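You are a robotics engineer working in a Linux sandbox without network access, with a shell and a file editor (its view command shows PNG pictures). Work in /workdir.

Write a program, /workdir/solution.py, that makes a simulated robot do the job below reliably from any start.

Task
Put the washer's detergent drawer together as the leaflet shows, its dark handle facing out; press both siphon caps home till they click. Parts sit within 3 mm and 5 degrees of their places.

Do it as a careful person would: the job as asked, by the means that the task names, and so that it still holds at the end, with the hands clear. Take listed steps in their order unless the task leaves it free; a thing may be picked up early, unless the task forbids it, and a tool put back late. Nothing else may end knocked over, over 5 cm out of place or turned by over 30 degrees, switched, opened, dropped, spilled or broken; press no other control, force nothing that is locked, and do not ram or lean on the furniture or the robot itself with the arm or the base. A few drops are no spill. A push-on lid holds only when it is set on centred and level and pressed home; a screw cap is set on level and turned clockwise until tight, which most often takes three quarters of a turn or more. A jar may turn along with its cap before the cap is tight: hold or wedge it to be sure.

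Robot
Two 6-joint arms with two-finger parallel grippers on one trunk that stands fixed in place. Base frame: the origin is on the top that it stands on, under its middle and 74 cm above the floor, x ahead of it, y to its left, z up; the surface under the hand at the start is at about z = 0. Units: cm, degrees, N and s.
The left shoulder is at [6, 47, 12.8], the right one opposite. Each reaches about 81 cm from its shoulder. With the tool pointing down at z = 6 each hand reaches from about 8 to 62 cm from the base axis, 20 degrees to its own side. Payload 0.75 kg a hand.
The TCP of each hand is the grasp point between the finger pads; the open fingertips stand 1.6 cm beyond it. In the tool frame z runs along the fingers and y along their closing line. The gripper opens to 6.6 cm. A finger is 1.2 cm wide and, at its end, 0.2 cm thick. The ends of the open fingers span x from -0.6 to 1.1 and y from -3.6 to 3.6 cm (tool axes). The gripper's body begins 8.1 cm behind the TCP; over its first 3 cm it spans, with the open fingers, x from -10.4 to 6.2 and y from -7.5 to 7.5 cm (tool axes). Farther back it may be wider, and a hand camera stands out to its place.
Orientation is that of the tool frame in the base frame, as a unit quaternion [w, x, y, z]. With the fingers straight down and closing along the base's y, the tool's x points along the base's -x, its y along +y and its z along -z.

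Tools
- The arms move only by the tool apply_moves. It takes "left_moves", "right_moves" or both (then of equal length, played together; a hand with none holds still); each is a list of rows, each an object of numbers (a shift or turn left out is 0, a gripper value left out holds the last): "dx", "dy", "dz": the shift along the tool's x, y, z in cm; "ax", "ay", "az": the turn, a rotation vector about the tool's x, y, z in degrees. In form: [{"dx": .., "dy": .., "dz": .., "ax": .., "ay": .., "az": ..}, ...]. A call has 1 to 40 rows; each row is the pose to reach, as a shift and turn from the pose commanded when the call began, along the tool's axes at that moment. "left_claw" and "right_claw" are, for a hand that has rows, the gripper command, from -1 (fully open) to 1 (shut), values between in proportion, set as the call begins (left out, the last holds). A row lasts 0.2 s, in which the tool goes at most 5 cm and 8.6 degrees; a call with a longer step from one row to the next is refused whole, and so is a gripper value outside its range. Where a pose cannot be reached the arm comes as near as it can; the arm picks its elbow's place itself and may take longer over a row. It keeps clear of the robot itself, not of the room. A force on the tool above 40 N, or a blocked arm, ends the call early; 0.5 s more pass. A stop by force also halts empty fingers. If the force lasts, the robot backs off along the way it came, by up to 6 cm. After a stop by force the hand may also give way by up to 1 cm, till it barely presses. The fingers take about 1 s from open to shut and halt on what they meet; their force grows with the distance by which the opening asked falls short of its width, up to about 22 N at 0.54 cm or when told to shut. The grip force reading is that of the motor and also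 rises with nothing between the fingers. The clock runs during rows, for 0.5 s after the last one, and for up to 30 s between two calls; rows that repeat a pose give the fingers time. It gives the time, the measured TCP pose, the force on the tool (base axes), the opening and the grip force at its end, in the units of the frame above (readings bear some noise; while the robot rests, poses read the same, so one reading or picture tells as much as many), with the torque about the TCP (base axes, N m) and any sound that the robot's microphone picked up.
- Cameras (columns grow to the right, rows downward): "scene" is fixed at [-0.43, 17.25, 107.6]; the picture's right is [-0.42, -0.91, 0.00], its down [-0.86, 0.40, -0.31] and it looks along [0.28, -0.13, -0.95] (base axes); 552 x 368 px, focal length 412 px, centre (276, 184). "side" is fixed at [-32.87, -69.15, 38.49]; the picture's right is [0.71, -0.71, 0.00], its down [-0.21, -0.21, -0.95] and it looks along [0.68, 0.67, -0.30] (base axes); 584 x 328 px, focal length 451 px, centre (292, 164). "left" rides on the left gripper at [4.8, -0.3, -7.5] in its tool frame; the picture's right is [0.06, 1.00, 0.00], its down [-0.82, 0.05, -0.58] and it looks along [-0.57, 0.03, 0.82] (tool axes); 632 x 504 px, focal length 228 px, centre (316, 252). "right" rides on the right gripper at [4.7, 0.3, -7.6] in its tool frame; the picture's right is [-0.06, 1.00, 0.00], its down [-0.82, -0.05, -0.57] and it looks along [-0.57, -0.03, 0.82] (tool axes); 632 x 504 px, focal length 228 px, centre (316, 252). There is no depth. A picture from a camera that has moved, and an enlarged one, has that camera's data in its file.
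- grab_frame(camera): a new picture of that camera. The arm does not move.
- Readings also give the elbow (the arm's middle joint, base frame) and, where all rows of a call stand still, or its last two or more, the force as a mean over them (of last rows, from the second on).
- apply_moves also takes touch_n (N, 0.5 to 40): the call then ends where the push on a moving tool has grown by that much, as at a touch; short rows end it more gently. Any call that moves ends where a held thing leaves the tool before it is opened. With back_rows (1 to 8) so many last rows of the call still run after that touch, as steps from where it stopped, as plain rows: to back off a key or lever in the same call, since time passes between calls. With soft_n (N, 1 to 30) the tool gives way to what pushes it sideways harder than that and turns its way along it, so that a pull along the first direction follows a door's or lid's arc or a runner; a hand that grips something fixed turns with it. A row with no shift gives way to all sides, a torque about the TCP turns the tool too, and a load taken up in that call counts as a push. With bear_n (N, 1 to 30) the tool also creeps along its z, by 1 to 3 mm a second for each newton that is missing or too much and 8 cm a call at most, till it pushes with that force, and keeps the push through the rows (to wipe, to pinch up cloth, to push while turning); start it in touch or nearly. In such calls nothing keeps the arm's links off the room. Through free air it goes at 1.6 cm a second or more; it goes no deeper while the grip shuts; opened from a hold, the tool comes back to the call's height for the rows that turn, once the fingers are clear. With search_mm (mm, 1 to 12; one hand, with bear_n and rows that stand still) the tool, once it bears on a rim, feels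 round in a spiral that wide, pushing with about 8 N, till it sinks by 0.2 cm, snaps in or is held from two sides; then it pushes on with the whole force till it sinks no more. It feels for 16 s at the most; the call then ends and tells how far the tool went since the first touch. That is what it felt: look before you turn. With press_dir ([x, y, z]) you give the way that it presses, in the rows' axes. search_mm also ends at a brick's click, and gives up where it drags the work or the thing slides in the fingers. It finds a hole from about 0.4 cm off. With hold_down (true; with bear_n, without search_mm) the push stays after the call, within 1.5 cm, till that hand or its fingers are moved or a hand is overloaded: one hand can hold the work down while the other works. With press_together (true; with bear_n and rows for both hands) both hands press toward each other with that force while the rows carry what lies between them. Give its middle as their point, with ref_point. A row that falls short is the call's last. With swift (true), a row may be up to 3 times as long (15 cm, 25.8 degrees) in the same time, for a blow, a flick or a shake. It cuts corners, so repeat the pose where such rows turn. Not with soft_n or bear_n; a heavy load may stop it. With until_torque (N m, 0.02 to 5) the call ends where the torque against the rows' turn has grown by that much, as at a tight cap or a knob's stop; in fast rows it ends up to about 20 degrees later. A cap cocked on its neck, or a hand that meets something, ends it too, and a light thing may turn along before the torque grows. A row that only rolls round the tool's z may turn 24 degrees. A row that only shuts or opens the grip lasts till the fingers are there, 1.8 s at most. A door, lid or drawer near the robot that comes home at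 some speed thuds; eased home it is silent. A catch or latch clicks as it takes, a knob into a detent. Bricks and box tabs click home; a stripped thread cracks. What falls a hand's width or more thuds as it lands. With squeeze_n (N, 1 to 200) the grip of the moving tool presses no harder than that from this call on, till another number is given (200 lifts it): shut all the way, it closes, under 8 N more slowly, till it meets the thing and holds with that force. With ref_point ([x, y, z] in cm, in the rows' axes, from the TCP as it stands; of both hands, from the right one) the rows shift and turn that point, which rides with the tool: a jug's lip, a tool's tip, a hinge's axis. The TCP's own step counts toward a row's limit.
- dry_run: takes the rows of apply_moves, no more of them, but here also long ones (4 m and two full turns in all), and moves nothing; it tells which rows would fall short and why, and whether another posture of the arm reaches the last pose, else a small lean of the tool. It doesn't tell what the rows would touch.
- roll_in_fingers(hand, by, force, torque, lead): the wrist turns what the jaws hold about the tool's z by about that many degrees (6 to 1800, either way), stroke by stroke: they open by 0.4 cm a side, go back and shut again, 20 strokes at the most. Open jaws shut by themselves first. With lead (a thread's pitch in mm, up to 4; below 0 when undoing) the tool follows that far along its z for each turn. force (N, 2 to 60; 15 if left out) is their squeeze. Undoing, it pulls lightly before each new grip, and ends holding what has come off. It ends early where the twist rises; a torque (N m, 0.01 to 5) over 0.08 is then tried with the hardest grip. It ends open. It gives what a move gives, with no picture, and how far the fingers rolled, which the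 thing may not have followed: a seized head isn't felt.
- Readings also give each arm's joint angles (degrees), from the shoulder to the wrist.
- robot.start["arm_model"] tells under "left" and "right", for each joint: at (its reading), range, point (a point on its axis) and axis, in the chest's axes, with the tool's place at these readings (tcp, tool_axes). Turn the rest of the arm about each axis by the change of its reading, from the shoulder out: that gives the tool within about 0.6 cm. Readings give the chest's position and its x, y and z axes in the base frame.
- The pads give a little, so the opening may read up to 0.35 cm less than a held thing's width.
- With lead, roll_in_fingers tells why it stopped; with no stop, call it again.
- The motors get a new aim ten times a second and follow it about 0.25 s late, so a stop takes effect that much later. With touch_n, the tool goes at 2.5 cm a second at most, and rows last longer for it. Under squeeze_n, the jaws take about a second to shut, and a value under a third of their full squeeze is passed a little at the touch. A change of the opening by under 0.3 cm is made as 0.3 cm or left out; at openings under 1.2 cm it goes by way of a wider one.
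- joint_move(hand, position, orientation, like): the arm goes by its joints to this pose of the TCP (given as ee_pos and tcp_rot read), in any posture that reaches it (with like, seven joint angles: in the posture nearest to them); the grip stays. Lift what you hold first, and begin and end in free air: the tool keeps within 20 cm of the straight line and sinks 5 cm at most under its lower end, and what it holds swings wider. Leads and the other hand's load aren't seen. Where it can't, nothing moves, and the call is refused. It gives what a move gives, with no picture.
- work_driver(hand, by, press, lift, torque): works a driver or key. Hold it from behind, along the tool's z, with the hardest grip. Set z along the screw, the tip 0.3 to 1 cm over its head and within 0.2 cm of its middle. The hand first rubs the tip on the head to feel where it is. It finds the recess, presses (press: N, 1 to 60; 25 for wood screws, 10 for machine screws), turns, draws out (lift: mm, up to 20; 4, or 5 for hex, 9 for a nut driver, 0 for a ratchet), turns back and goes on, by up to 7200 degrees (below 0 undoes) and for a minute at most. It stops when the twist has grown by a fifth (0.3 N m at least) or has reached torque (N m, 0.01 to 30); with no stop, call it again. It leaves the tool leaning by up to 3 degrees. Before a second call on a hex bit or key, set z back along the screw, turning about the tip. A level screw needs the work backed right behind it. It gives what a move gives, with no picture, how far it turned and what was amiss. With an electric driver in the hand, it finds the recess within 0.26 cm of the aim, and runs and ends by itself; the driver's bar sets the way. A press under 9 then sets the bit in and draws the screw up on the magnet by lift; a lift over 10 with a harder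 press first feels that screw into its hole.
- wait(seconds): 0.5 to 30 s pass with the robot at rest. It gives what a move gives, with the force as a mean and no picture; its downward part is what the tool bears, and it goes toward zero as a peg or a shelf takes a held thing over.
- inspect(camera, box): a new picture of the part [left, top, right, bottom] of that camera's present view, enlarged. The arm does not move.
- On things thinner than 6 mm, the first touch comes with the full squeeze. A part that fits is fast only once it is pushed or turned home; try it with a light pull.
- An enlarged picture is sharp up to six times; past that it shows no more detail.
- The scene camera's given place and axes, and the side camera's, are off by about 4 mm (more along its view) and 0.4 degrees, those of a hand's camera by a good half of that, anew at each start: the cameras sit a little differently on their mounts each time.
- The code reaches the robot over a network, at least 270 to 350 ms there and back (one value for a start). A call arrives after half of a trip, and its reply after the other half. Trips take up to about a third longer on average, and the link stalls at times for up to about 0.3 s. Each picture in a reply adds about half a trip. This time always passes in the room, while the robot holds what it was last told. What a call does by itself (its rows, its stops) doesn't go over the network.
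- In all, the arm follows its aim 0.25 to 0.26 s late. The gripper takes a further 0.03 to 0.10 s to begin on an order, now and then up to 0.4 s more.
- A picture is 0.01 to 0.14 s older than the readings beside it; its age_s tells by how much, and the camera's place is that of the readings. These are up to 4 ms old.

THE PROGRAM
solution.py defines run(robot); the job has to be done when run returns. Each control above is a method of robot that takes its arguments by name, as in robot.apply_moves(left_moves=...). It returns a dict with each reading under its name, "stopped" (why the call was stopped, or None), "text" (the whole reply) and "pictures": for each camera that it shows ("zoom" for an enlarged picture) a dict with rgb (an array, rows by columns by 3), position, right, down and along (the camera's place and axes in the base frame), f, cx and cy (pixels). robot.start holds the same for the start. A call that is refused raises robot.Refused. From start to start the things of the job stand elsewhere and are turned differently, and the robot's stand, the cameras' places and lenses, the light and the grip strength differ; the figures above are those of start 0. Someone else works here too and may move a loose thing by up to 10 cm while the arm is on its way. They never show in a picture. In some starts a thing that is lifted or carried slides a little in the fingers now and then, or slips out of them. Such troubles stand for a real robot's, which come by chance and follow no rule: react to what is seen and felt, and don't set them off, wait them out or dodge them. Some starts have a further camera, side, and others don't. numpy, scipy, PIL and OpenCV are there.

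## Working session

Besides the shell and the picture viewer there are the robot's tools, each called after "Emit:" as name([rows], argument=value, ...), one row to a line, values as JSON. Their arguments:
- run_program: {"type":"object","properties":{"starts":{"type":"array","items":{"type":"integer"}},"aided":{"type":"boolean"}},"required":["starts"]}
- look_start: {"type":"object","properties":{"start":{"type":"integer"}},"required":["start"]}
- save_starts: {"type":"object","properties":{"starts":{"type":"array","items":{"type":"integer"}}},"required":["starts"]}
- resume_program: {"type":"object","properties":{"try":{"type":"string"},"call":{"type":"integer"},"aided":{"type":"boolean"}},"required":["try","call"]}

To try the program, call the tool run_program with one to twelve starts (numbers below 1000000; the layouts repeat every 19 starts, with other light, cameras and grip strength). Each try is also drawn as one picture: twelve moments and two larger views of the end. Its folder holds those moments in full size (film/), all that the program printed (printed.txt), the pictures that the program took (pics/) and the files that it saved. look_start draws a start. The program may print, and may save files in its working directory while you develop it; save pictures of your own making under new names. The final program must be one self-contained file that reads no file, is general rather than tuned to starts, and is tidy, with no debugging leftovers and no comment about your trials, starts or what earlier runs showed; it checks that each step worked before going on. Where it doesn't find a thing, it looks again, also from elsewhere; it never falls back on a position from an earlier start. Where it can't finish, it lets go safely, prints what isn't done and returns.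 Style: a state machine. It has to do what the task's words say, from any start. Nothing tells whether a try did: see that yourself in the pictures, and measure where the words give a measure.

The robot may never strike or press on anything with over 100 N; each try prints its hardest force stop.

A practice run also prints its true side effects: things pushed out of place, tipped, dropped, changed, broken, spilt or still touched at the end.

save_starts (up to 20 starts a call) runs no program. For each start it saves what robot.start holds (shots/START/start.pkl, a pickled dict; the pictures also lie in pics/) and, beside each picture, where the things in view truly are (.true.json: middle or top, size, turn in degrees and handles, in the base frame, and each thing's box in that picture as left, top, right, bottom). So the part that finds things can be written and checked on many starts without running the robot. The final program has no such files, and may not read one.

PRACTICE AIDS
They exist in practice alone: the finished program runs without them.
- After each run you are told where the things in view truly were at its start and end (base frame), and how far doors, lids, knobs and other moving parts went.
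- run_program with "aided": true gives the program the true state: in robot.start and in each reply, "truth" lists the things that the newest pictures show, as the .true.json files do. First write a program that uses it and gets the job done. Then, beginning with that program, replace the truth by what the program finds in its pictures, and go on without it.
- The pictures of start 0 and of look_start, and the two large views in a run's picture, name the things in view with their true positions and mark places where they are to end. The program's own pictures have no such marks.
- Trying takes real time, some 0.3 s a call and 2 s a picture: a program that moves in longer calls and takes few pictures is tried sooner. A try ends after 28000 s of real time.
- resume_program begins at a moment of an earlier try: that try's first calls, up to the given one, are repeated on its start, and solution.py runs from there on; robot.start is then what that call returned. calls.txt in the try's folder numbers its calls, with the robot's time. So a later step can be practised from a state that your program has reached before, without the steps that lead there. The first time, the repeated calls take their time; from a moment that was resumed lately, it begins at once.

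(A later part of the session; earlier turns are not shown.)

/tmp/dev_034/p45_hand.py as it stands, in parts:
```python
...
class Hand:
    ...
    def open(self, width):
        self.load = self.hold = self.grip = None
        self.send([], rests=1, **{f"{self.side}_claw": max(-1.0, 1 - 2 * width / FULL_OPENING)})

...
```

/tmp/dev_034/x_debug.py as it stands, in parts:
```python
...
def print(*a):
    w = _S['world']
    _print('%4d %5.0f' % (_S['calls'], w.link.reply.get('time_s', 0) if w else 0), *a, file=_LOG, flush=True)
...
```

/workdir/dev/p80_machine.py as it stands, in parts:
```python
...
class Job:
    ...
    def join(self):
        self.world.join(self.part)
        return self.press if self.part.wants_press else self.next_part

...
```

Emit:
run_program(starts=[126,127,128,129,130,131,132,133,134,135,136,137], aided=false)

```text
start 126: the program ran to its end; ended at 1115 s after 498 calls; force stops 0; side effects: none; picture: runs/034_start126/film.png
truly, at the start (base frame, cm): detergent drawer body middle [33.3, 3.0, 2.2], turned -95.0 degrees; divider wall middle [27.2, 25.7, 3.7], turned -86.0 degrees; divider wall middle [27.9, 16.7, 3.7], turned -86.0 degrees; liquid gate middle [27.5, 21.2, 3.7], turned -86.0 degrees; softener insert middle [48.1, -23.3, 2.9], turned -109.0 degrees; bleach insert middle [31.1, -16.2, 2.9], turned -180.0 degrees; drawer fascia middle [13.2, -13.3, 3.0], turned 10.0 degrees; blue siphon cap middle [42.6, -11.9, 1.1], turned -10.0 degrees; green siphon cap middle [31.2, -27.6, 1.1], turned 158.0 degrees; slotted holder middle [27.5, 21.2, 1.1], turned -86.0 degrees; leaflet middle [61.4, 7.9, 13.3], turned -83.0 degrees
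truly, at the end (base frame, cm): detergent drawer body middle [33.4, 2.5, 2.2], turned -95.0 degrees; divider wall middle [34.7, 5.2, 3.3], turned 85.0 degrees; divider wall middle [34.3, -0.3, 3.3], turned 85.0 degrees; liquid gate middle [35.9, 8.1, 3.3], turned 175.0 degrees; softener insert middle [30.5, 2.9, 3.3], turned -95.0 degrees; bleach insert middle [30.0, -2.6, 3.3], turned -96.0 degrees; drawer fascia middle [23.3, 3.4, 3.8], turned -95.0 degrees; blue siphon cap middle [40.6, 1.9, 3.2], turned -74.0 degrees; green siphon cap middle [40.1, -3.6, 3.2], turned -46.0 degrees; slotted holder middle [27.4, 21.5, 1.1], turned -86.0 degrees
The drawer is put together.

start 127: the program ran to its end; ended at 1620 s after 839 calls; force stops 0; side effects: none; picture: runs/034_start127/film.png
truly, at the start (base frame, cm): detergent drawer body middle [32.9, -5.6, 2.2], turned -83.0 degrees; divider wall middle [34.7, 25.6, 3.7], turned -125.0 degrees; divider wall middle [29.6, 18.2, 3.7], turned -125.0 degrees; liquid gate middle [32.1, 21.9, 3.7], turned -125.0 degrees; softener insert middle [54.8, -31.8, 2.9], turned -58.0 degrees; bleach insert middle [44.7, -24.6, 2.9], turned 167.0 degrees; drawer fascia middle [23.7, -27.0, 3.0], turned 139.0 degrees; blue siphon cap middle [46.4, 11.3, 1.1], turned -29.0 degrees; green siphon cap middle [44.9, -31.8, 1.1], turned 21.0 degrees; slotted holder middle [32.1, 21.9, 1.1], turned -125.0 degrees; leaflet middle [62.8, 0.1, 13.3], turned -86.0 degrees
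truly, at the end (base frame, cm): detergent drawer body middle [33.0, -2.0, 2.2], turned -82.0 degrees; divider wall middle [34.4, -4.6, 3.3], turned 98.0 degrees; divider wall middle [33.7, 0.9, 3.3], turned 98.0 degrees; liquid gate middle [34.3, 3.9, 3.3], turned -172.0 degrees; softener insert middle [30.1, -2.3, 3.3], turned -82.0 degrees; bleach insert middle [30.8, -7.9, 3.3], turned -83.0 degrees; drawer fascia middle [23.0, -3.3, 3.8], turned -82.0 degrees; blue siphon cap middle [40.2, -1.0, 3.2], turned 59.0 degrees; green siphon cap middle [40.9, -6.5, 3.2], turned -180.0 degrees; slotted holder middle [32.1, 21.9, 1.1], turned -125.0 degrees
The drawer is put together.

start 128: the program ran to its end; ended at 1195 s after 537 calls; force stops 0; side effects: none; picture: runs/034_start128/film.png
truly, at the start (base frame, cm): detergent drawer body middle [28.9, 11.0, 2.2], turned -89.0 degrees; divider wall middle [27.7, 34.1, 3.7], turned -90.0 degrees; divider wall middle [27.7, 25.1, 3.7], turned -90.0 degrees; liquid gate middle [27.7, 29.6, 3.7], turned -90.0 degrees; softener insert middle [27.4, -7.0, 2.9], turned 158.0 degrees; bleach insert middle [7.4, -9.2, 2.9], turned -54.0 degrees; drawer fascia middle [34.8, -29.1, 3.0], turned 4.0 degrees; blue siphon cap middle [10.9, -17.6, 1.1], turned 46.0 degrees; green siphon cap middle [52.9, -21.8, 1.1], turned -163.0 degrees; leaflet middle [57.5, 9.2, 13.3], turned -86.0 degrees; slotted holder middle [27.7, 29.6, 1.1], turned -90.0 degrees
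truly, at the end (base frame, cm): detergent drawer body middle [29.2, 11.2, 2.2], turned -88.0 degrees; divider wall middle [30.2, 14.0, 3.3], turned -88.0 degrees; divider wall middle [30.4, 8.5, 3.3], turned -88.0 degrees; liquid gate middle [31.1, 17.0, 3.3], turned 2.0 degrees; softener insert middle [26.3, 11.2, 3.3], turned 92.0 degrees; bleach insert middle [26.5, 5.6, 3.3], turned -88.0 degrees; drawer fascia middle [19.1, 10.9, 3.8], turned -88.0 degrees; blue siphon cap middle [36.5, 11.5, 3.2], turned -73.0 degrees; green siphon cap middle [36.6, 5.9, 3.2], turned -139.0 degrees; slotted holder middle [27.6, 29.8, 1.1], turned -90.0 degrees
The drawer is put together.

start 129: the program ran to its end; ended at 1293 s after 601 calls; force stops 0; side effects: none; picture: runs/034_start129/film.png
truly, at the start (base frame, cm): detergent drawer body middle [23.3, 6.0, 2.2], turned -89.0 degrees; divider wall middle [23.1, 32.5, 3.7], turned -84.0 degrees; divider wall middle [24.1, 23.6, 3.7], turned -84.0 degrees; liquid gate middle [23.6, 28.0, 3.7], turned -84.0 degrees; softener insert middle [33.2, -20.8, 2.9], turned -4.0 degrees; bleach insert middle [19.4, -12.5, 2.9], turned 141.0 degrees; drawer fascia middle [4.5, -19.8, 3.0], turned 51.0 degrees; blue siphon cap middle [27.8, -12.3, 1.1], turned 136.0 degrees; green siphon cap middle [15.6, -28.4, 1.1], turned -114.0 degrees; leaflet middle [49.2, 9.6, 13.3], turned -91.0 degrees; slotted holder middle [23.6, 28.0, 1.1], turned -84.0 degrees
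truly, at the end (base frame, cm): detergent drawer body middle [24.5, 6.9, 2.2], turned -108.0 degrees; divider wall middle [26.3, 9.2, 3.3], turned -108.0 degrees; divider wall middle [24.6, 4.1, 3.3], turned 72.0 degrees; liquid gate middle [28.2, 11.7, 3.3], turned -19.0 degrees; softener insert middle [21.7, 7.9, 3.3], turned -108.0 degrees; bleach insert middle [19.9, 2.6, 3.3], turned 72.0 degrees; drawer fascia middle [14.9, 10.1, 3.8], turned -109.0 degrees; blue siphon cap middle [31.3, 4.6, 3.2], turned -103.0 degrees; green siphon cap middle [29.6, -0.6, 3.2], turned -83.0 degrees; slotted holder middle [23.5, 28.4, 1.1], turned -84.0 degrees
The drawer is put together.

start 130: the program ran to its end; ended at 1161 s after 527 calls; force stops 0; side effects: none; picture: runs/034_start130/film.png
truly, at the start (base frame, cm): detergent drawer body middle [38.4, -4.0, 2.2], turned -84.0 degrees; divider wall middle [28.0, 22.1, 3.7], turned -92.0 degrees; divider wall middle [27.8, 13.1, 3.7], turned -92.0 degrees; liquid gate middle [27.9, 17.6, 3.7], turned -92.0 degrees; softener insert middle [51.8, -39.8, 2.9], turned 141.0 degrees; bleach insert middle [30.2, -34.2, 2.9], turned -124.0 degrees; drawer fascia middle [27.4, -22.1, 3.0], turned -174.0 degrees; blue siphon cap middle [42.2, -26.9, 1.1], turned 52.0 degrees; green siphon cap middle [46.4, -18.2, 1.1], turned 178.0 degrees; slotted holder middle [27.9, 17.6, 1.1], turned -92.0 degrees; leaflet middle [62.8, -4.2, 13.3], turned -93.0 degrees
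truly, at the end (base frame, cm): detergent drawer body middle [35.6, -1.6, 2.2], turned -95.0 degrees; divider wall middle [36.9, 1.0, 3.3], turned -95.0 degrees; divider wall middle [36.4, -4.3, 3.3], turned 85.0 degrees; liquid gate middle [38.2, 3.9, 3.3], turned 175.0 degrees; softener insert middle [32.7, -1.3, 3.3], turned -95.0 degrees; bleach insert middle [32.2, -6.6, 3.3], turned -95.0 degrees; drawer fascia middle [25.5, -0.6, 3.8], turned -95.0 degrees; blue siphon cap middle [42.8, -2.3, 3.2], turned -70.0 degrees; green siphon cap middle [42.3, -7.8, 3.2], turned -96.0 degrees; slotted holder middle [27.8, 17.9, 1.1], turned -92.0 degrees
The drawer is put together.

start 131: the program ran to its end; ended at 1136 s after 509 calls; force stops 0; side effects: none; picture: runs/034_start131/film.png
truly, at the start (base frame, cm): detergent drawer body middle [32.8, -0.6, 2.2], turned 91.0 degrees; divider wall middle [29.8, 31.3, 3.7], turned -76.0 degrees; divider wall middle [32.0, 22.6, 3.7], turned -76.0 degrees; liquid gate middle [30.9, 27.0, 3.7], turned -76.0 degrees; softener insert middle [50.0, -16.1, 2.9], turned 13.0 degrees; bleach insert middle [61.2, -21.1, 2.9], turned 160.0 degrees; drawer fascia middle [24.0, -22.7, 3.0], turned 22.0 degrees; blue siphon cap middle [38.4, -29.5, 1.1], turned -15.0 degrees; green siphon cap middle [42.8, -15.3, 1.1], turned -71.0 degrees; slotted holder middle [30.9, 27.0, 1.1], turned -76.0 degrees; leaflet middle [62.2, 13.9, 13.3], turned -84.0 degrees
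truly, at the end (base frame, cm): detergent drawer body middle [32.9, -0.7, 2.2], turned 91.0 degrees; divider wall middle [31.9, -3.5, 3.3], turned -89.0 degrees; divider wall middle [31.8, 2.0, 3.3], turned 91.0 degrees; liquid gate middle [30.9, -6.5, 3.3], turned 0.0 degrees; softener insert middle [35.8, -0.6, 3.3], turned 91.0 degrees; bleach insert middle [35.8, 4.9, 3.3], turned -90.0 degrees; drawer fascia middle [43.0, -0.5, 3.8], turned 91.0 degrees; blue siphon cap middle [25.6, -0.8, 3.2], turned -37.0 degrees; green siphon cap middle [25.6, 4.7, 3.2], turned -36.0 degrees; slotted holder middle [30.6, 27.4, 1.1], turned -76.0 degrees
The drawer is put together.

start 132: the program ran to its end; ended at 1345 s after 618 calls; force stops 0; side effects: none; picture: runs/034_start132/film.png
truly, at the start (base frame, cm): detergent drawer body middle [24.3, -2.8, 2.2], turned 90.0 degrees; divider wall middle [14.4, 24.4, 3.7], turned -113.0 degrees; divider wall middle [10.9, 16.2, 3.7], turned -113.0 degrees; liquid gate middle [12.6, 20.3, 3.7], turned -113.0 degrees; softener insert middle [27.0, -18.5, 2.9], turned -86.0 degrees; bleach insert middle [29.5, -37.5, 2.9], turned 80.0 degrees; drawer fascia middle [16.5, -27.5, 3.0], turned -92.0 degrees; blue siphon cap middle [10.6, -21.8, 1.1], turned -132.0 degrees; green siphon cap middle [49.1, -28.9, 1.1], turned 97.0 degrees; leaflet middle [49.1, -2.0, 13.3], turned -90.0 degrees
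truly, at the end (base frame, cm): detergent drawer body middle [24.9, 0.4, 2.2], turned 98.0 degrees; divider wall middle [23.4, 2.8, 3.3], turned -82.0 degrees; divider wall middle [24.3, -2.5, 3.3], turned -82.0 degrees; liquid gate middle [23.7, -5.7, 3.3], turned 8.0 degrees; softener insert middle [27.8, 0.9, 3.3], turned -82.0 degrees; bleach insert middle [27.0, 6.4, 3.3], turned 99.0 degrees; drawer fascia middle [34.9, 1.9, 3.8], turned 99.0 degrees; blue siphon cap middle [17.7, -0.7, 3.2], turned -4.0 degrees; green siphon cap middle [16.9, 4.8, 3.2], turned 32.0 degrees; slotted holder middle [12.6, 20.3, 1.1], turned -114.0 degrees
Setback: the right arm was stopped: stopped in row 9 (right hand): the held thing left the tool; the commanded pose is now the measured one.
The drawer is put together.

start 133: the program ran to its end; ended at 1172 s after 528 calls; force stops 0; side effects: none; picture: runs/034_start133/film.png
truly, at the start (base frame, cm): detergent drawer body middle [21.8, -3.4, 2.2], turned -67.0 degrees; divider wall middle [25.0, 21.8, 3.7], turned -85.0 degrees; divider wall middle [25.7, 12.8, 3.7], turned -85.0 degrees; liquid gate middle [25.4, 17.3, 3.7], turned -85.0 degrees; softener insert middle [24.2, -33.2, 2.9], turned -7.0 degrees; bleach insert middle [46.3, -31.1, 2.9], turned -148.0 degrees; drawer fascia middle [27.1, -23.1, 3.0], turned 1.0 degrees; blue siphon cap middle [39.0, 10.0, 1.1], turned -75.0 degrees; green siphon cap middle [8.5, -27.1, 1.1], turned 56.0 degrees; leaflet middle [52.3, 0.8, 13.3], turned -91.0 degrees; slotted holder middle [25.4, 17.3, 1.1], turned -85.0 degrees
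truly, at the end (base frame, cm): detergent drawer body middle [22.3, -3.7, 2.2], turned -67.0 degrees; divider wall middle [22.2, -0.8, 3.3], turned 113.0 degrees; divider wall middle [24.4, -5.8, 3.3], turned -67.0 degrees; liquid gate middle [22.0, 2.3, 3.3], turned -157.0 degrees; softener insert middle [19.6, -4.8, 3.3], turned -67.0 degrees; bleach insert middle [21.7, -9.9, 3.3], turned 113.0 degrees; drawer fascia middle [13.0, -7.6, 3.8], turned -68.0 degrees; blue siphon cap middle [29.0, -0.9, 3.2], turned 78.0 degrees; green siphon cap middle [31.2, -6.0, 3.2], turned -93.0 degrees; slotted holder middle [25.2, 17.9, 1.1], turned -84.0 degrees
The drawer is put together.

start 134: the program ran to its end; ended at 1196 s after 556 calls; force stops 0; side effects: none; picture: runs/034_start134/film.png
truly, at the start (base frame, cm): detergent drawer body middle [23.5, -0.2, 2.2], turned -81.0 degrees; divider wall middle [24.3, 27.0, 3.7], turned -110.0 degrees; divider wall middle [21.2, 18.5, 3.7], turned -110.0 degrees; liquid gate middle [22.7, 22.8, 3.7], turned -110.0 degrees; softener insert middle [20.2, -37.7, 2.9], turned -6.0 degrees; bleach insert middle [-1.2, -17.5, 2.9], turned 96.0 degrees; drawer fascia middle [13.5, -24.5, 3.0], turned -90.0 degrees; blue siphon cap middle [6.6, -10.5, 1.1], turned -29.0 degrees; green siphon cap middle [28.0, -21.5, 1.1], turned -174.0 degrees; slotted holder middle [22.7, 22.8, 1.1], turned -110.0 degrees; leaflet middle [48.6, 7.3, 13.3], turned -88.0 degrees
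truly, at the end (base frame, cm): detergent drawer body middle [23.7, -0.3, 2.2], turned -81.0 degrees; divider wall middle [25.2, -2.8, 3.3], turned -81.0 degrees; divider wall middle [24.3, 2.6, 3.3], turned 99.0 degrees; liquid gate middle [24.8, 5.6, 3.3], turned -171.0 degrees; softener insert middle [20.8, -0.6, 3.3], turned -81.0 degrees; bleach insert middle [21.6, -6.2, 3.3], turned 99.0 degrees; drawer fascia middle [13.7, -1.9, 3.8], turned -81.0 degrees; blue siphon cap middle [30.8, 0.9, 3.2], turned -79.0 degrees; green siphon cap middle [31.7, -4.6, 3.2], turned -40.0 degrees; slotted holder middle [22.7, 22.9, 1.1], turned -111.0 degrees
The drawer is put together.

start 135: the program ran to its end; ended at 1382 s after 639 calls; force stops 0; side effects: none; picture: runs/034_start135/film.png
truly, at the start (base frame, cm): detergent drawer body middle [18.8, 2.9, 2.2], turned -94.0 degrees; divider wall middle [10.6, 26.3, 3.7], turned -63.0 degrees; divider wall middle [14.7, 18.3, 3.7], turned -63.0 degrees; liquid gate middle [12.6, 22.3, 3.7], turned -63.0 degrees; softener insert middle [4.6, -18.9, 2.9], turned -61.0 degrees; bleach insert middle [23.5, -17.1, 2.9], turned 38.0 degrees; drawer fascia middle [36.6, -27.9, 3.0], turned -174.0 degrees; blue siphon cap middle [13.8, -27.0, 1.1], turned -91.0 degrees; green siphon cap middle [30.5, -15.2, 1.1], turned 92.0 degrees; leaflet middle [44.1, 3.0, 13.3], turned -90.0 degrees; slotted holder middle [12.6, 22.3, 1.1], turned -63.0 degrees
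truly, at the end (base frame, cm): detergent drawer body middle [20.7, 3.0, 2.2], turned -100.0 degrees; divider wall middle [22.2, 5.5, 3.3], turned -100.0 degrees; divider wall middle [21.2, 0.2, 3.3], turned -100.0 degrees; liquid gate middle [23.7, 8.3, 3.3], turned -10.0 degrees; softener insert middle [17.8, 3.5, 3.3], turned -100.0 degrees; bleach insert middle [16.8, -1.9, 3.3], turned 80.0 degrees; drawer fascia middle [10.7, 4.7, 3.8], turned -100.0 degrees; blue siphon cap middle [27.8, 1.8, 3.2], turned -48.0 degrees; green siphon cap middle [26.9, -3.6, 3.2], turned -49.0 degrees; slotted holder middle [12.5, 22.5, 1.1], turned -62.0 degrees
The drawer is put together.

start 136: the program ran to its end; ended at 1158 s after 557 calls; force stops 0; side effects: none; picture: runs/034_start136/film.png
truly, at the start (base frame, cm): detergent drawer body middle [32.4, 1.2, 2.2], turned 87.0 degrees; divider wall middle [33.1, 24.5, 3.7], turned -87.0 degrees; divider wall middle [33.6, 15.5, 3.7], turned -87.0 degrees; liquid gate middle [33.4, 20.0, 3.7], turned -87.0 degrees; softener insert middle [39.4, -13.7, 2.9], turned -175.0 degrees; bleach insert middle [30.6, -18.6, 2.9], turned -66.0 degrees; drawer fascia middle [11.5, -27.6, 3.0], turned -9.0 degrees; blue siphon cap middle [26.9, -32.1, 1.1], turned 149.0 degrees; green siphon cap middle [42.6, -26.1, 1.1], turned 12.0 degrees; slotted holder middle [33.4, 20.0, 1.1], turned -87.0 degrees; leaflet middle [56.8, -1.6, 13.3], turned -91.0 degrees
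truly, at the end (base frame, cm): detergent drawer body middle [32.3, 1.0, 2.2], turned 86.0 degrees; divider wall middle [31.1, -1.7, 3.3], turned 86.0 degrees; divider wall middle [31.5, 3.7, 3.3], turned -94.0 degrees; liquid gate middle [29.8, -4.7, 3.3], turned 176.0 degrees; softener insert middle [35.3, 0.8, 3.3], turned 86.0 degrees; bleach insert middle [35.6, 6.3, 3.3], turned -94.0 degrees; drawer fascia middle [42.4, 0.2, 3.8], turned 86.0 degrees; blue siphon cap middle [25.1, 1.5, 3.2], turned -9.0 degrees; green siphon cap middle [25.5, 7.0, 3.2], turned -43.0 degrees; slotted holder middle [33.3, 20.0, 1.1], turned -87.0 degrees
The drawer is put together.

start 137: the program ran to its end; ended at 1166 s after 533 calls; force stops 0; side effects: none; picture: runs/034_start137/film.png
truly, at the start (base frame, cm): detergent drawer body middle [22.7, -3.0, 2.2], turned -172.0 degrees; divider wall middle [31.5, 24.8, 3.7], turned -70.0 degrees; divider wall middle [34.5, 16.3, 3.7], turned -70.0 degrees; liquid gate middle [33.0, 20.5, 3.7], turned -70.0 degrees; softener insert middle [41.9, -19.8, 2.9], turned -36.0 degrees; bleach insert middle [38.4, -38.9, 2.9], turned 119.0 degrees; drawer fascia middle [25.3, -19.8, 3.0], turned 11.0 degrees; blue siphon cap middle [46.8, -38.0, 1.1], turned -129.0 degrees; green siphon cap middle [36.6, -29.7, 1.1], turned 104.0 degrees; slotted holder middle [33.0, 20.5, 1.1], turned -70.0 degrees; leaflet middle [59.2, 3.9, 13.3], turned -89.0 degrees
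truly, at the end (base frame, cm): detergent drawer body middle [22.7, -3.2, 2.2], turned -172.0 degrees; divider wall middle [25.5, -3.9, 3.3], turned -172.0 degrees; divider wall middle [20.1, -4.6, 3.3], turned -172.0 degrees; liquid gate middle [28.7, -4.5, 3.3], turned 98.0 degrees; softener insert middle [22.3, -0.3, 3.3], turned -172.0 degrees; bleach insert middle [16.8, -1.0, 3.3], turned 8.0 degrees; drawer fascia middle [21.3, 6.9, 3.8], turned -172.0 degrees; blue siphon cap middle [23.7, -10.4, 3.2], turned -73.0 degrees; green siphon cap middle [18.2, -11.2, 3.2], turned -41.0 degrees; slotted holder middle [32.7, 20.9, 1.1], turned -71.0 degrees
The drawer is put together.
```

```bash
cd /workdir; cat dev/seatrel.py; ls runs/034_start126; grep -l "truly" runs/034_start126/* 2>/dev/null; tail -3 runs/034_start126/calls.txt | cut -c1-200; for s in $(seq 126 137); do echo -n "$s:$(grep -c -i -E 'snap|click' runs/034_start$s/calls.txt) "; done
```

```text
import sys,re,math
for line in sys.stdin:
    it=re.findall(r'([a-z ]+) middle \[([-\d.]+), ([-\d.]+), ([-\d.]+)\], turned ([-\d.]+)',line)
    if not it: continue
    n,x,y,z,a=it[0]; a=math.radians(float(a)); c,s=math.cos(a),math.sin(a); ox,oy=float(x)-1.05*s,float(y)+1.05*c
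    print(' | '.join('%s %.2f %.2f %s'%(n.split()[-2][:4],(float(x)-ox)*c+(float(y)-oy)*s,-(float(x)-ox)*s+(float(y)-oy)*c,z) for n,x,y,z,_ in it[1:9]))
calls.txt
film
film.png
pics
printed.txt
solution.py
runs/034_start126/solution.py
496 1106.2 s apply_moves
497 1112.1 s apply_moves
498 1114.3 s apply_moves
126:0 127:0 128:0 129:0 130:0 131:0 132:0 133:0 134:0 135:0 136:0 137:0 
```

View /workdir/runs/034_start132/film.png

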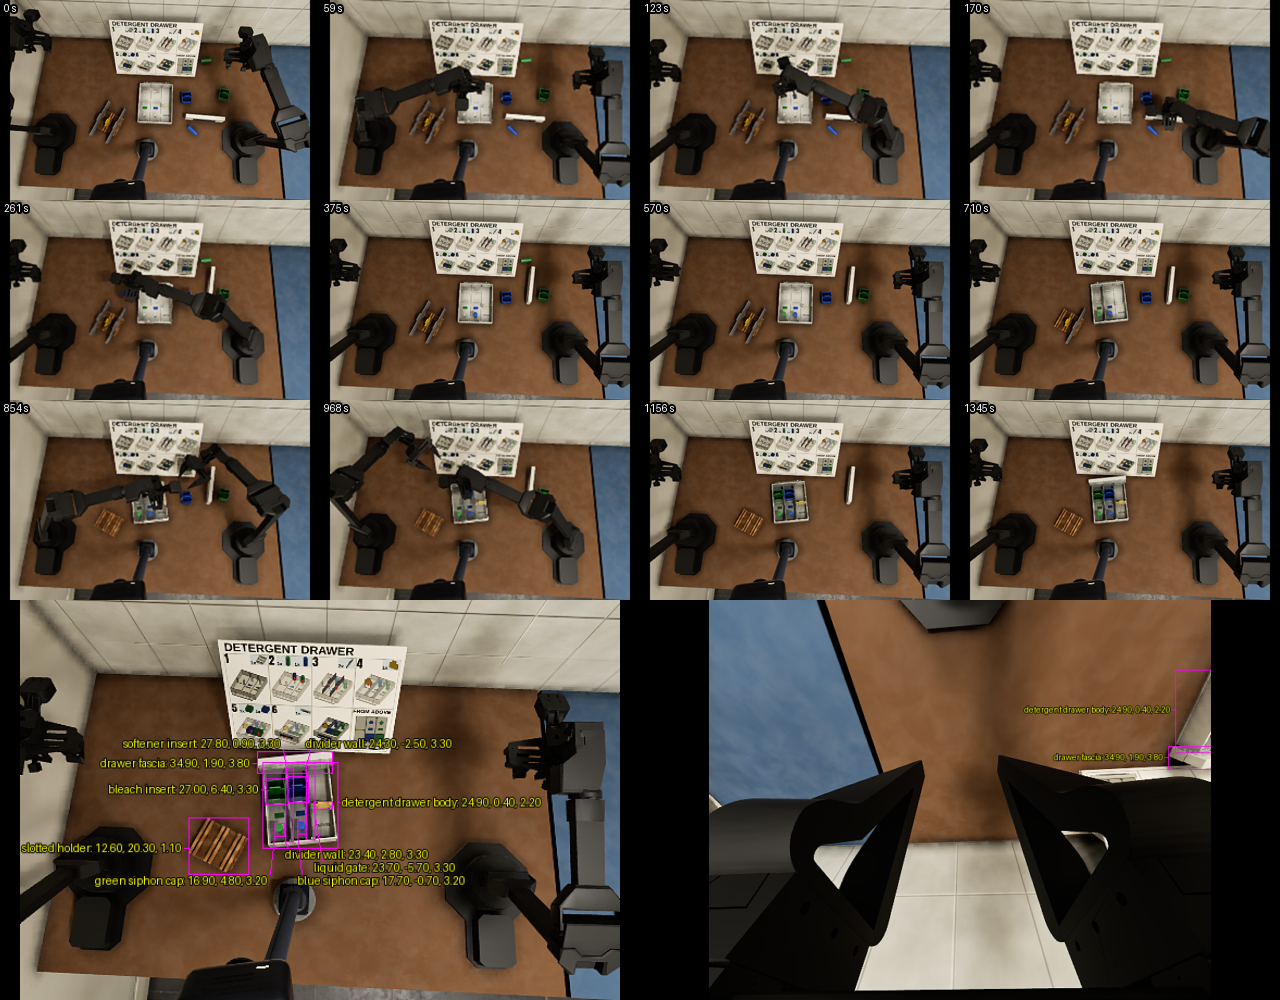

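```bash
cd /workdir; cat > tmp/ends034.txt <<'E'
126 33.3 3.0 -95 | 33.4 2.5 2.2 -95 34.7 5.2 3.3 85 34.3 -0.3 3.3 85 35.9 8.1 3.3 175 30.5 2.9 3.3 -95 30.0 -2.6 3.3 -96 23.3 3.4 3.8 -95 40.6 1.9 3.2 0 40.1 -3.6 3.2 0
127 32.9 -5.6 -83 | 33.0 -2.0 2.2 -82 34.4 -4.6 3.3 98 33.7 0.9 3.3 98 34.3 3.9 3.3 -172 30.1 -2.3 3.3 -82 30.8 -7.9 3.3 -83 23.0 -3.3 3.8 -82 40.2 -1.0 3.2 0 40.9 -6.5 3.2 0
128 28.9 11.0 -89 | 29.2 11.2 2.2 -88 30.2 14.0 3.3 -88 30.4 8.5 3.3 -88 31.1 17.0 3.3 2 26.3 11.2 3.3 92 26.5 5.6 3.3 -88 19.1 10.9 3.8 -88 36.5 11.5 3.2 0 36.6 5.9 3.2 0
129 23.3 6.0 -89 | 24.5 6.9 2.2 -108 26.3 9.2 3.3 -108 24.6 4.1 3.3 72 28.2 11.7 3.3 -19 21.7 7.9 3.3 -108 19.9 2.6 3.3 72 14.9 10.1 3.8 -109 31.3 4.6 3.2 0 29.6 -0.6 3.2 0
130 38.4 -4.0 -84 | 35.6 -1.6 2.2 -95 36.9 1.0 3.3 -95 36.4 -4.3 3.3 85 38.2 3.9 3.3 175 32.7 -1.3 3.3 -95 32.2 -6.6 3.3 -95 25.5 -0.6 3.8 -95 42.8 -2.3 3.2 0 42.3 -7.8 3.2 0
131 32.8 -0.6 91 | 32.9 -0.7 2.2 91 31.9 -3.5 3.3 -89 31.8 2.0 3.3 91 30.9 -6.5 3.3 0 35.8 -0.6 3.3 91 35.8 4.9 3.3 -90 43.0 -0.5 3.8 91 25.6 -0.8 3.2 0 25.6 4.7 3.2 0
132 24.3 -2.8 90 | 24.9 0.4 2.2 98 23.4 2.8 3.3 -82 24.3 -2.5 3.3 -82 23.7 -5.7 3.3 8 27.8 0.9 3.3 -82 27.0 6.4 3.3 99 34.9 1.9 3.8 99 17.7 -0.7 3.2 0 16.9 4.8 3.2 0
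133 21.8 -3.4 -67 | 22.3 -3.7 2.2 -67 22.2 -0.8 3.3 113 24.4 -5.8 3.3 -67 22.0 2.3 3.3 -157 19.6 -4.8 3.3 -67 21.7 -9.9 3.3 113 13.0 -7.6 3.8 -68 29.0 -0.9 3.2 0 31.2 -6.0 3.2 0
134 23.5 -0.2 -81 | 23.7 -0.3 2.2 -81 25.2 -2.8 3.3 -81 24.3 2.6 3.3 99 24.8 5.6 3.3 -171 20.8 -0.6 3.3 -81 21.6 -6.2 3.3 99 13.7 -1.9 3.8 -81 30.8 0.9 3.2 0 31.7 -4.6 3.2 0
135 18.8 2.9 -94 | 20.7 3.0 2.2 -100 22.2 5.5 3.3 -100 21.2 0.2 3.3 -100 23.7 8.3 3.3 -10 17.8 3.5 3.3 -100 16.8 -1.9 3.3 80 10.7 4.7 3.8 -100 27.8 1.8 3.2 0 26.9 -3.6 3.2 0
136 32.4 1.2 87 | 32.3 1.0 2.2 86 31.1 -1.7 3.3 86 31.5 3.7 3.3 -94 29.8 -4.7 3.3 176 35.3 0.8 3.3 86 35.6 6.3 3.3 -94 42.4 0.2 3.8 86 25.1 1.5 3.2 0 25.5 7.0 3.2 0
137 22.7 -3.0 -172 | 22.7 -3.2 2.2 -172 25.5 -3.9 3.3 -172 20.1 -4.6 3.3 -172 28.7 -4.5 3.3 98 22.3 -0.3 3.3 -172 16.8 -1.0 3.3 8 21.3 6.9 3.8 -172 23.7 -10.4 3.2 0 18.2 -11.2 3.2 0
E
cat > dev/t61.py <<'E'
import sys,math,numpy as np
N=['div','div','gate','soft','blea','fasc','bcap','gcap']
P=[(2.7,0,3.3,90),(2.7,0,3.3,90),(-5.68,1.0,3.3,0),(0,-4,3.3,0),(5.5,-4,3.3,0),(0,-11.15,3.8,0),(0,6.2,3.2,None),(5.5,6.2,3.2,None)]
for l in open(sys.argv[1]):
    a,b=l.split('|'); s,x0,y0,a0=map(float,a.split()); v=np.array(b.split(),float).reshape(-1,4)
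    x,y,_,an=v[0]; c,sn=math.cos(math.radians(an)),math.sin(math.radians(an)); ox,oy=x-1.05*sn,y+1.05*c
    out=[];angs=[]
    for n,p,w in zip(N,P,v[1:]):
        u=(w[0]-ox)*c+(w[1]-oy)*sn; t=-(w[0]-ox)*sn+(w[1]-oy)*c
        if n=='div': u=abs(u)
        out.append('%s %.1f'%(n,10*math.sqrt((u-p[0])**2+(t-p[1])**2+(w[2]-p[2])**2)))
        if p[3] is not None:
            d=w[3]-an; angs.append(abs((d+180)%360-180) if n=='fasc' else abs((d+45)%90-45))
    print(int(s),' '.join(out),'| max deg %.0f | drawer moved %.1f cm %.0f deg'%(max(angs),math.hypot(x-x0,y-y0),abs(an-a0)))
E
python dev/t61.py tmp/ends034.txt; ls runs/034_start132/pics | wc -l; awk '{print $NF}' runs/034_start132/calls.txt | sort | uniq -c; grep -n joint_move runs/034_start132/calls.txt | head; grep -n -i -v -E "apply_moves$|inspect$|grab_frame$|joint_move$" runs/034_start132/calls.txt | head -5
```

```text
126 div 1.0 div 0.9 gate 1.3 soft 1.5 blea 1.2 fasc 0.4 bcap 0.4 gcap 0.4 | max deg 1 | drawer moved 0.5 cm 0 deg
127 div 0.7 div 0.9 gate 0.6 soft 1.1 blea 0.6 fasc 1.1 bcap 0.2 gcap 0.8 | max deg 1 | drawer moved 3.6 cm 1 deg
128 div 0.8 div 0.7 gate 0.7 soft 1.1 blea 0.6 fasc 0.5 bcap 0.7 gcap 0.7 | max deg 0 | drawer moved 0.4 cm 1 deg
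129 div 0.7 div 1.1 gate 0.3 soft 0.9 blea 1.0 fasc 0.8 bcap 1.1 gcap 1.0 | max deg 1 | drawer moved 1.5 cm 19 deg
130 div 0.2 div 0.8 gate 0.7 soft 0.6 blea 2.2 fasc 1.3 bcap 0.7 gcap 1.0 | max deg 0 | drawer moved 3.7 cm 11 deg
131 div 0.8 div 0.2 gate 1.0 soft 0.7 blea 0.7 fasc 0.2 bcap 0.6 gcap 0.5 | max deg 1 | drawer moved 0.1 cm 0 deg
132 div 1.5 div 1.0 gate 1.9 soft 0.9 blea 1.5 fasc 0.9 bcap 0.9 gcap 0.7 | max deg 1 | drawer moved 3.3 cm 8 deg
133 div 0.1 div 0.8 gate 0.4 soft 0.5 blea 0.4 fasc 0.5 bcap 0.4 gcap 1.0 | max deg 1 | drawer moved 0.6 cm 0 deg
134 div 0.4 div 0.7 gate 0.5 soft 1.6 blea 0.5 fasc 0.3 bcap 0.9 gcap 0.2 | max deg 0 | drawer moved 0.2 cm 0 deg
135 div 0.2 div 0.8 gate 0.6 soft 0.1 blea 0.4 fasc 0.8 bcap 0.7 gcap 0.8 | max deg 0 | drawer moved 1.9 cm 6 deg
136 div 0.9 div 0.9 gate 1.9 soft 0.6 blea 0.3 fasc 1.0 bcap 0.3 gcap 0.5 | max deg 0 | drawer moved 0.2 cm 1 deg
137 div 0.4 div 0.7 gate 1.1 soft 0.2 blea 0.6 fasc 1.0 bcap 0.2 gcap 0.8 | max deg 0 | drawer moved 0.2 cm 0 deg
386
    425 apply_moves
     35 grab_frame
    154 inspect
      4 joint_move
1:1 0.9 s joint_move
3:3 5.1 s joint_move
555:555 1189.8 s joint_move
580:580 1256.3 s joint_move
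```

```bash
cd /workdir; sed -n '545,600p' runs/034_start132/calls.txt | awk '{printf "%s:%s:%s ",$1,$2,substr($4,1,4)}'; echo; ls runs/034_start132/pics | grep png | tail -32 | tr '\n' ' '; echo; awk '{print $NF}' runs/034_start127/calls.txt | sort | uniq -c; cat runs/034_start127/printed.txt
```

```text
545:1170.0:appl 546:1175.9:appl 547:1177.1:appl 548:1177.4:insp 549:1179.7:appl 550:1180.0:grab 551:1181.9:appl 552:1184.1:appl 553:1185.7:appl 554:1188.8:appl 555:1189.8:join 556:1191.0:appl 557:1192.2:appl 558:1197.1:appl 559:1197.4:grab 560:1197.9:insp 561:1198.7:insp 562:1200.5:insp 563:1211.5:appl 564:1211.8:insp 565:1213.8:appl 566:1219.8:appl 567:1223.6:appl 568:1224.0:insp 569:1226.4:appl 570:1226.7:grab 571:1228.6:appl 572:1230.8:appl 573:1232.4:appl 574:1235.2:appl 575:1238.1:appl 576:1244.0:appl 577:1249.9:appl 578:1252.9:appl 579:1255.3:appl 580:1256.3:join 581:1257.3:appl 582:1263.9:appl 583:1266.1:appl 584:1268.7:appl 585:1269.0:grab 586:1269.6:insp 587:1273.6:appl 588:1275.8:appl 589:1276.2:grab 590:1276.7:insp 591:1280.4:appl 592:1282.8:appl 593:1284.2:appl 594:1286.6:appl 595:1288.0:appl 596:1290.5:appl 597:1292.7:appl 598:1294.3:appl 599:1294.6:grab 600:1295.1:insp 
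563_zoom.png 568_zoom.png 569_zoom.png 572_zoom.png 573_zoom.png 578_zoom.png 579_zoom.png 583_zoom.png 584_zoom.png 588_scene.png 589_zoom.png 590_zoom.png 592_zoom.png 596_zoom.png 598_right.png 607_scene.png 608_zoom.png 609_zoom.png 610_zoom.png 612_zoom.png 616_zoom.png 618_right.png 634_right.png 635_zoom.png 638_right.png 639_zoom.png 648_right.png 649_zoom.png 655_right.png 656_zoom.png 660_zoom.png 661_zoom.png 
    396 apply_moves
     38 grab_frame
    403 inspect
      2 joint_move
The drawer is put together.
```

View /workdir/runs/034_start127/film.png

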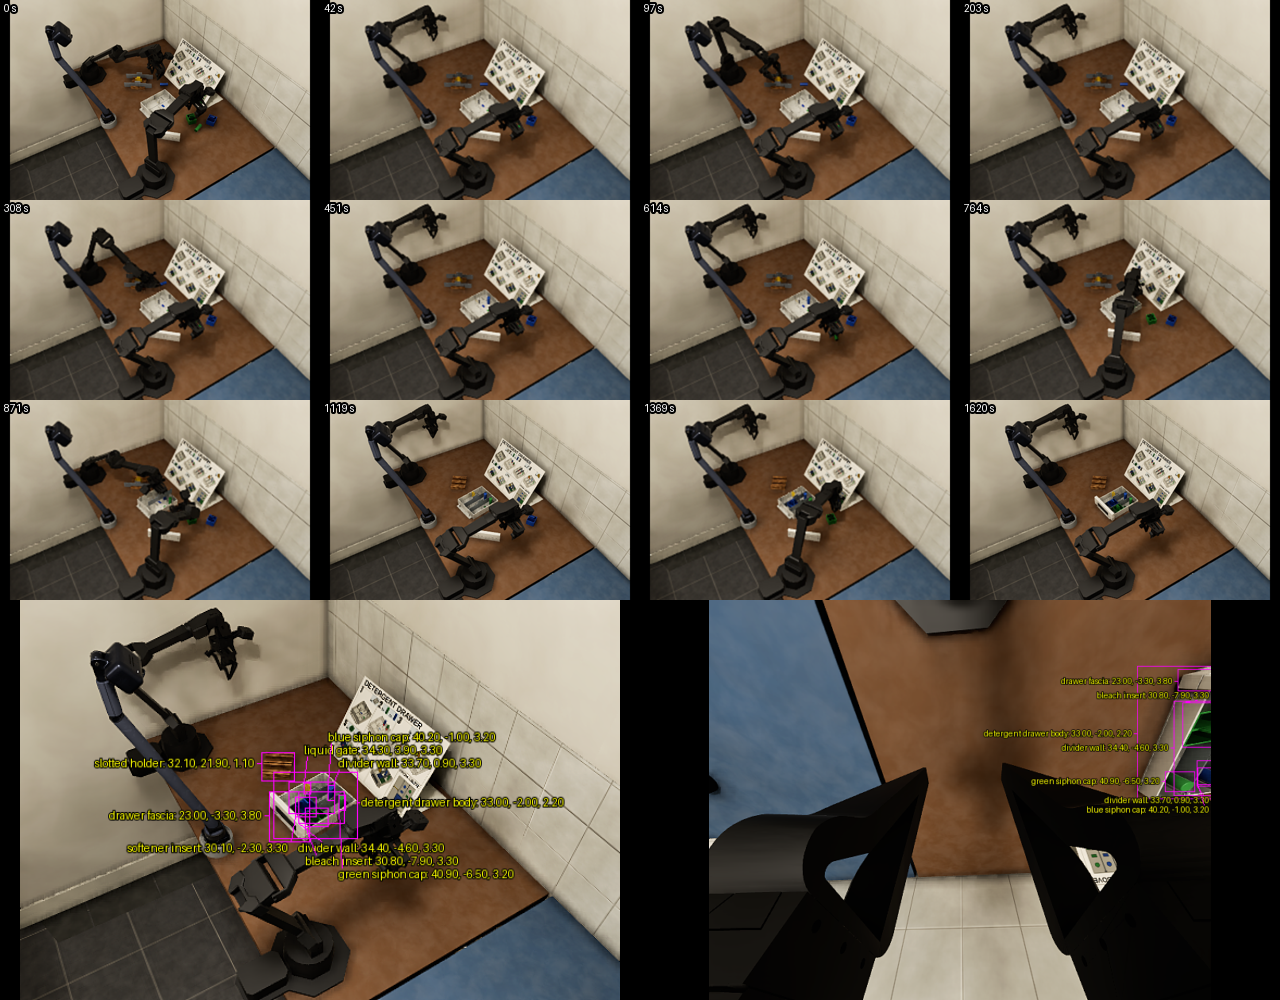

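```bash
cd /workdir; python - <<'E'
from PIL import Image,ImageDraw
names=['588_scene','598_right','607_scene','609_zoom','610_zoom','616_zoom']
W,H=420,320; o=Image.new('RGB',(3*W,2*H))
for i,n in enumerate(names):
    im=Image.open(f'runs/034_start132/pics/{n}.png').convert('RGB'); im.thumbnail((W,H)); ImageDraw.Draw(im).text((4,4),n,fill=(255,255,0)); o.paste(im,(i%3*W,i//3*H))
o.save('tmp/a.png')
E
```

```text
(no output)
```

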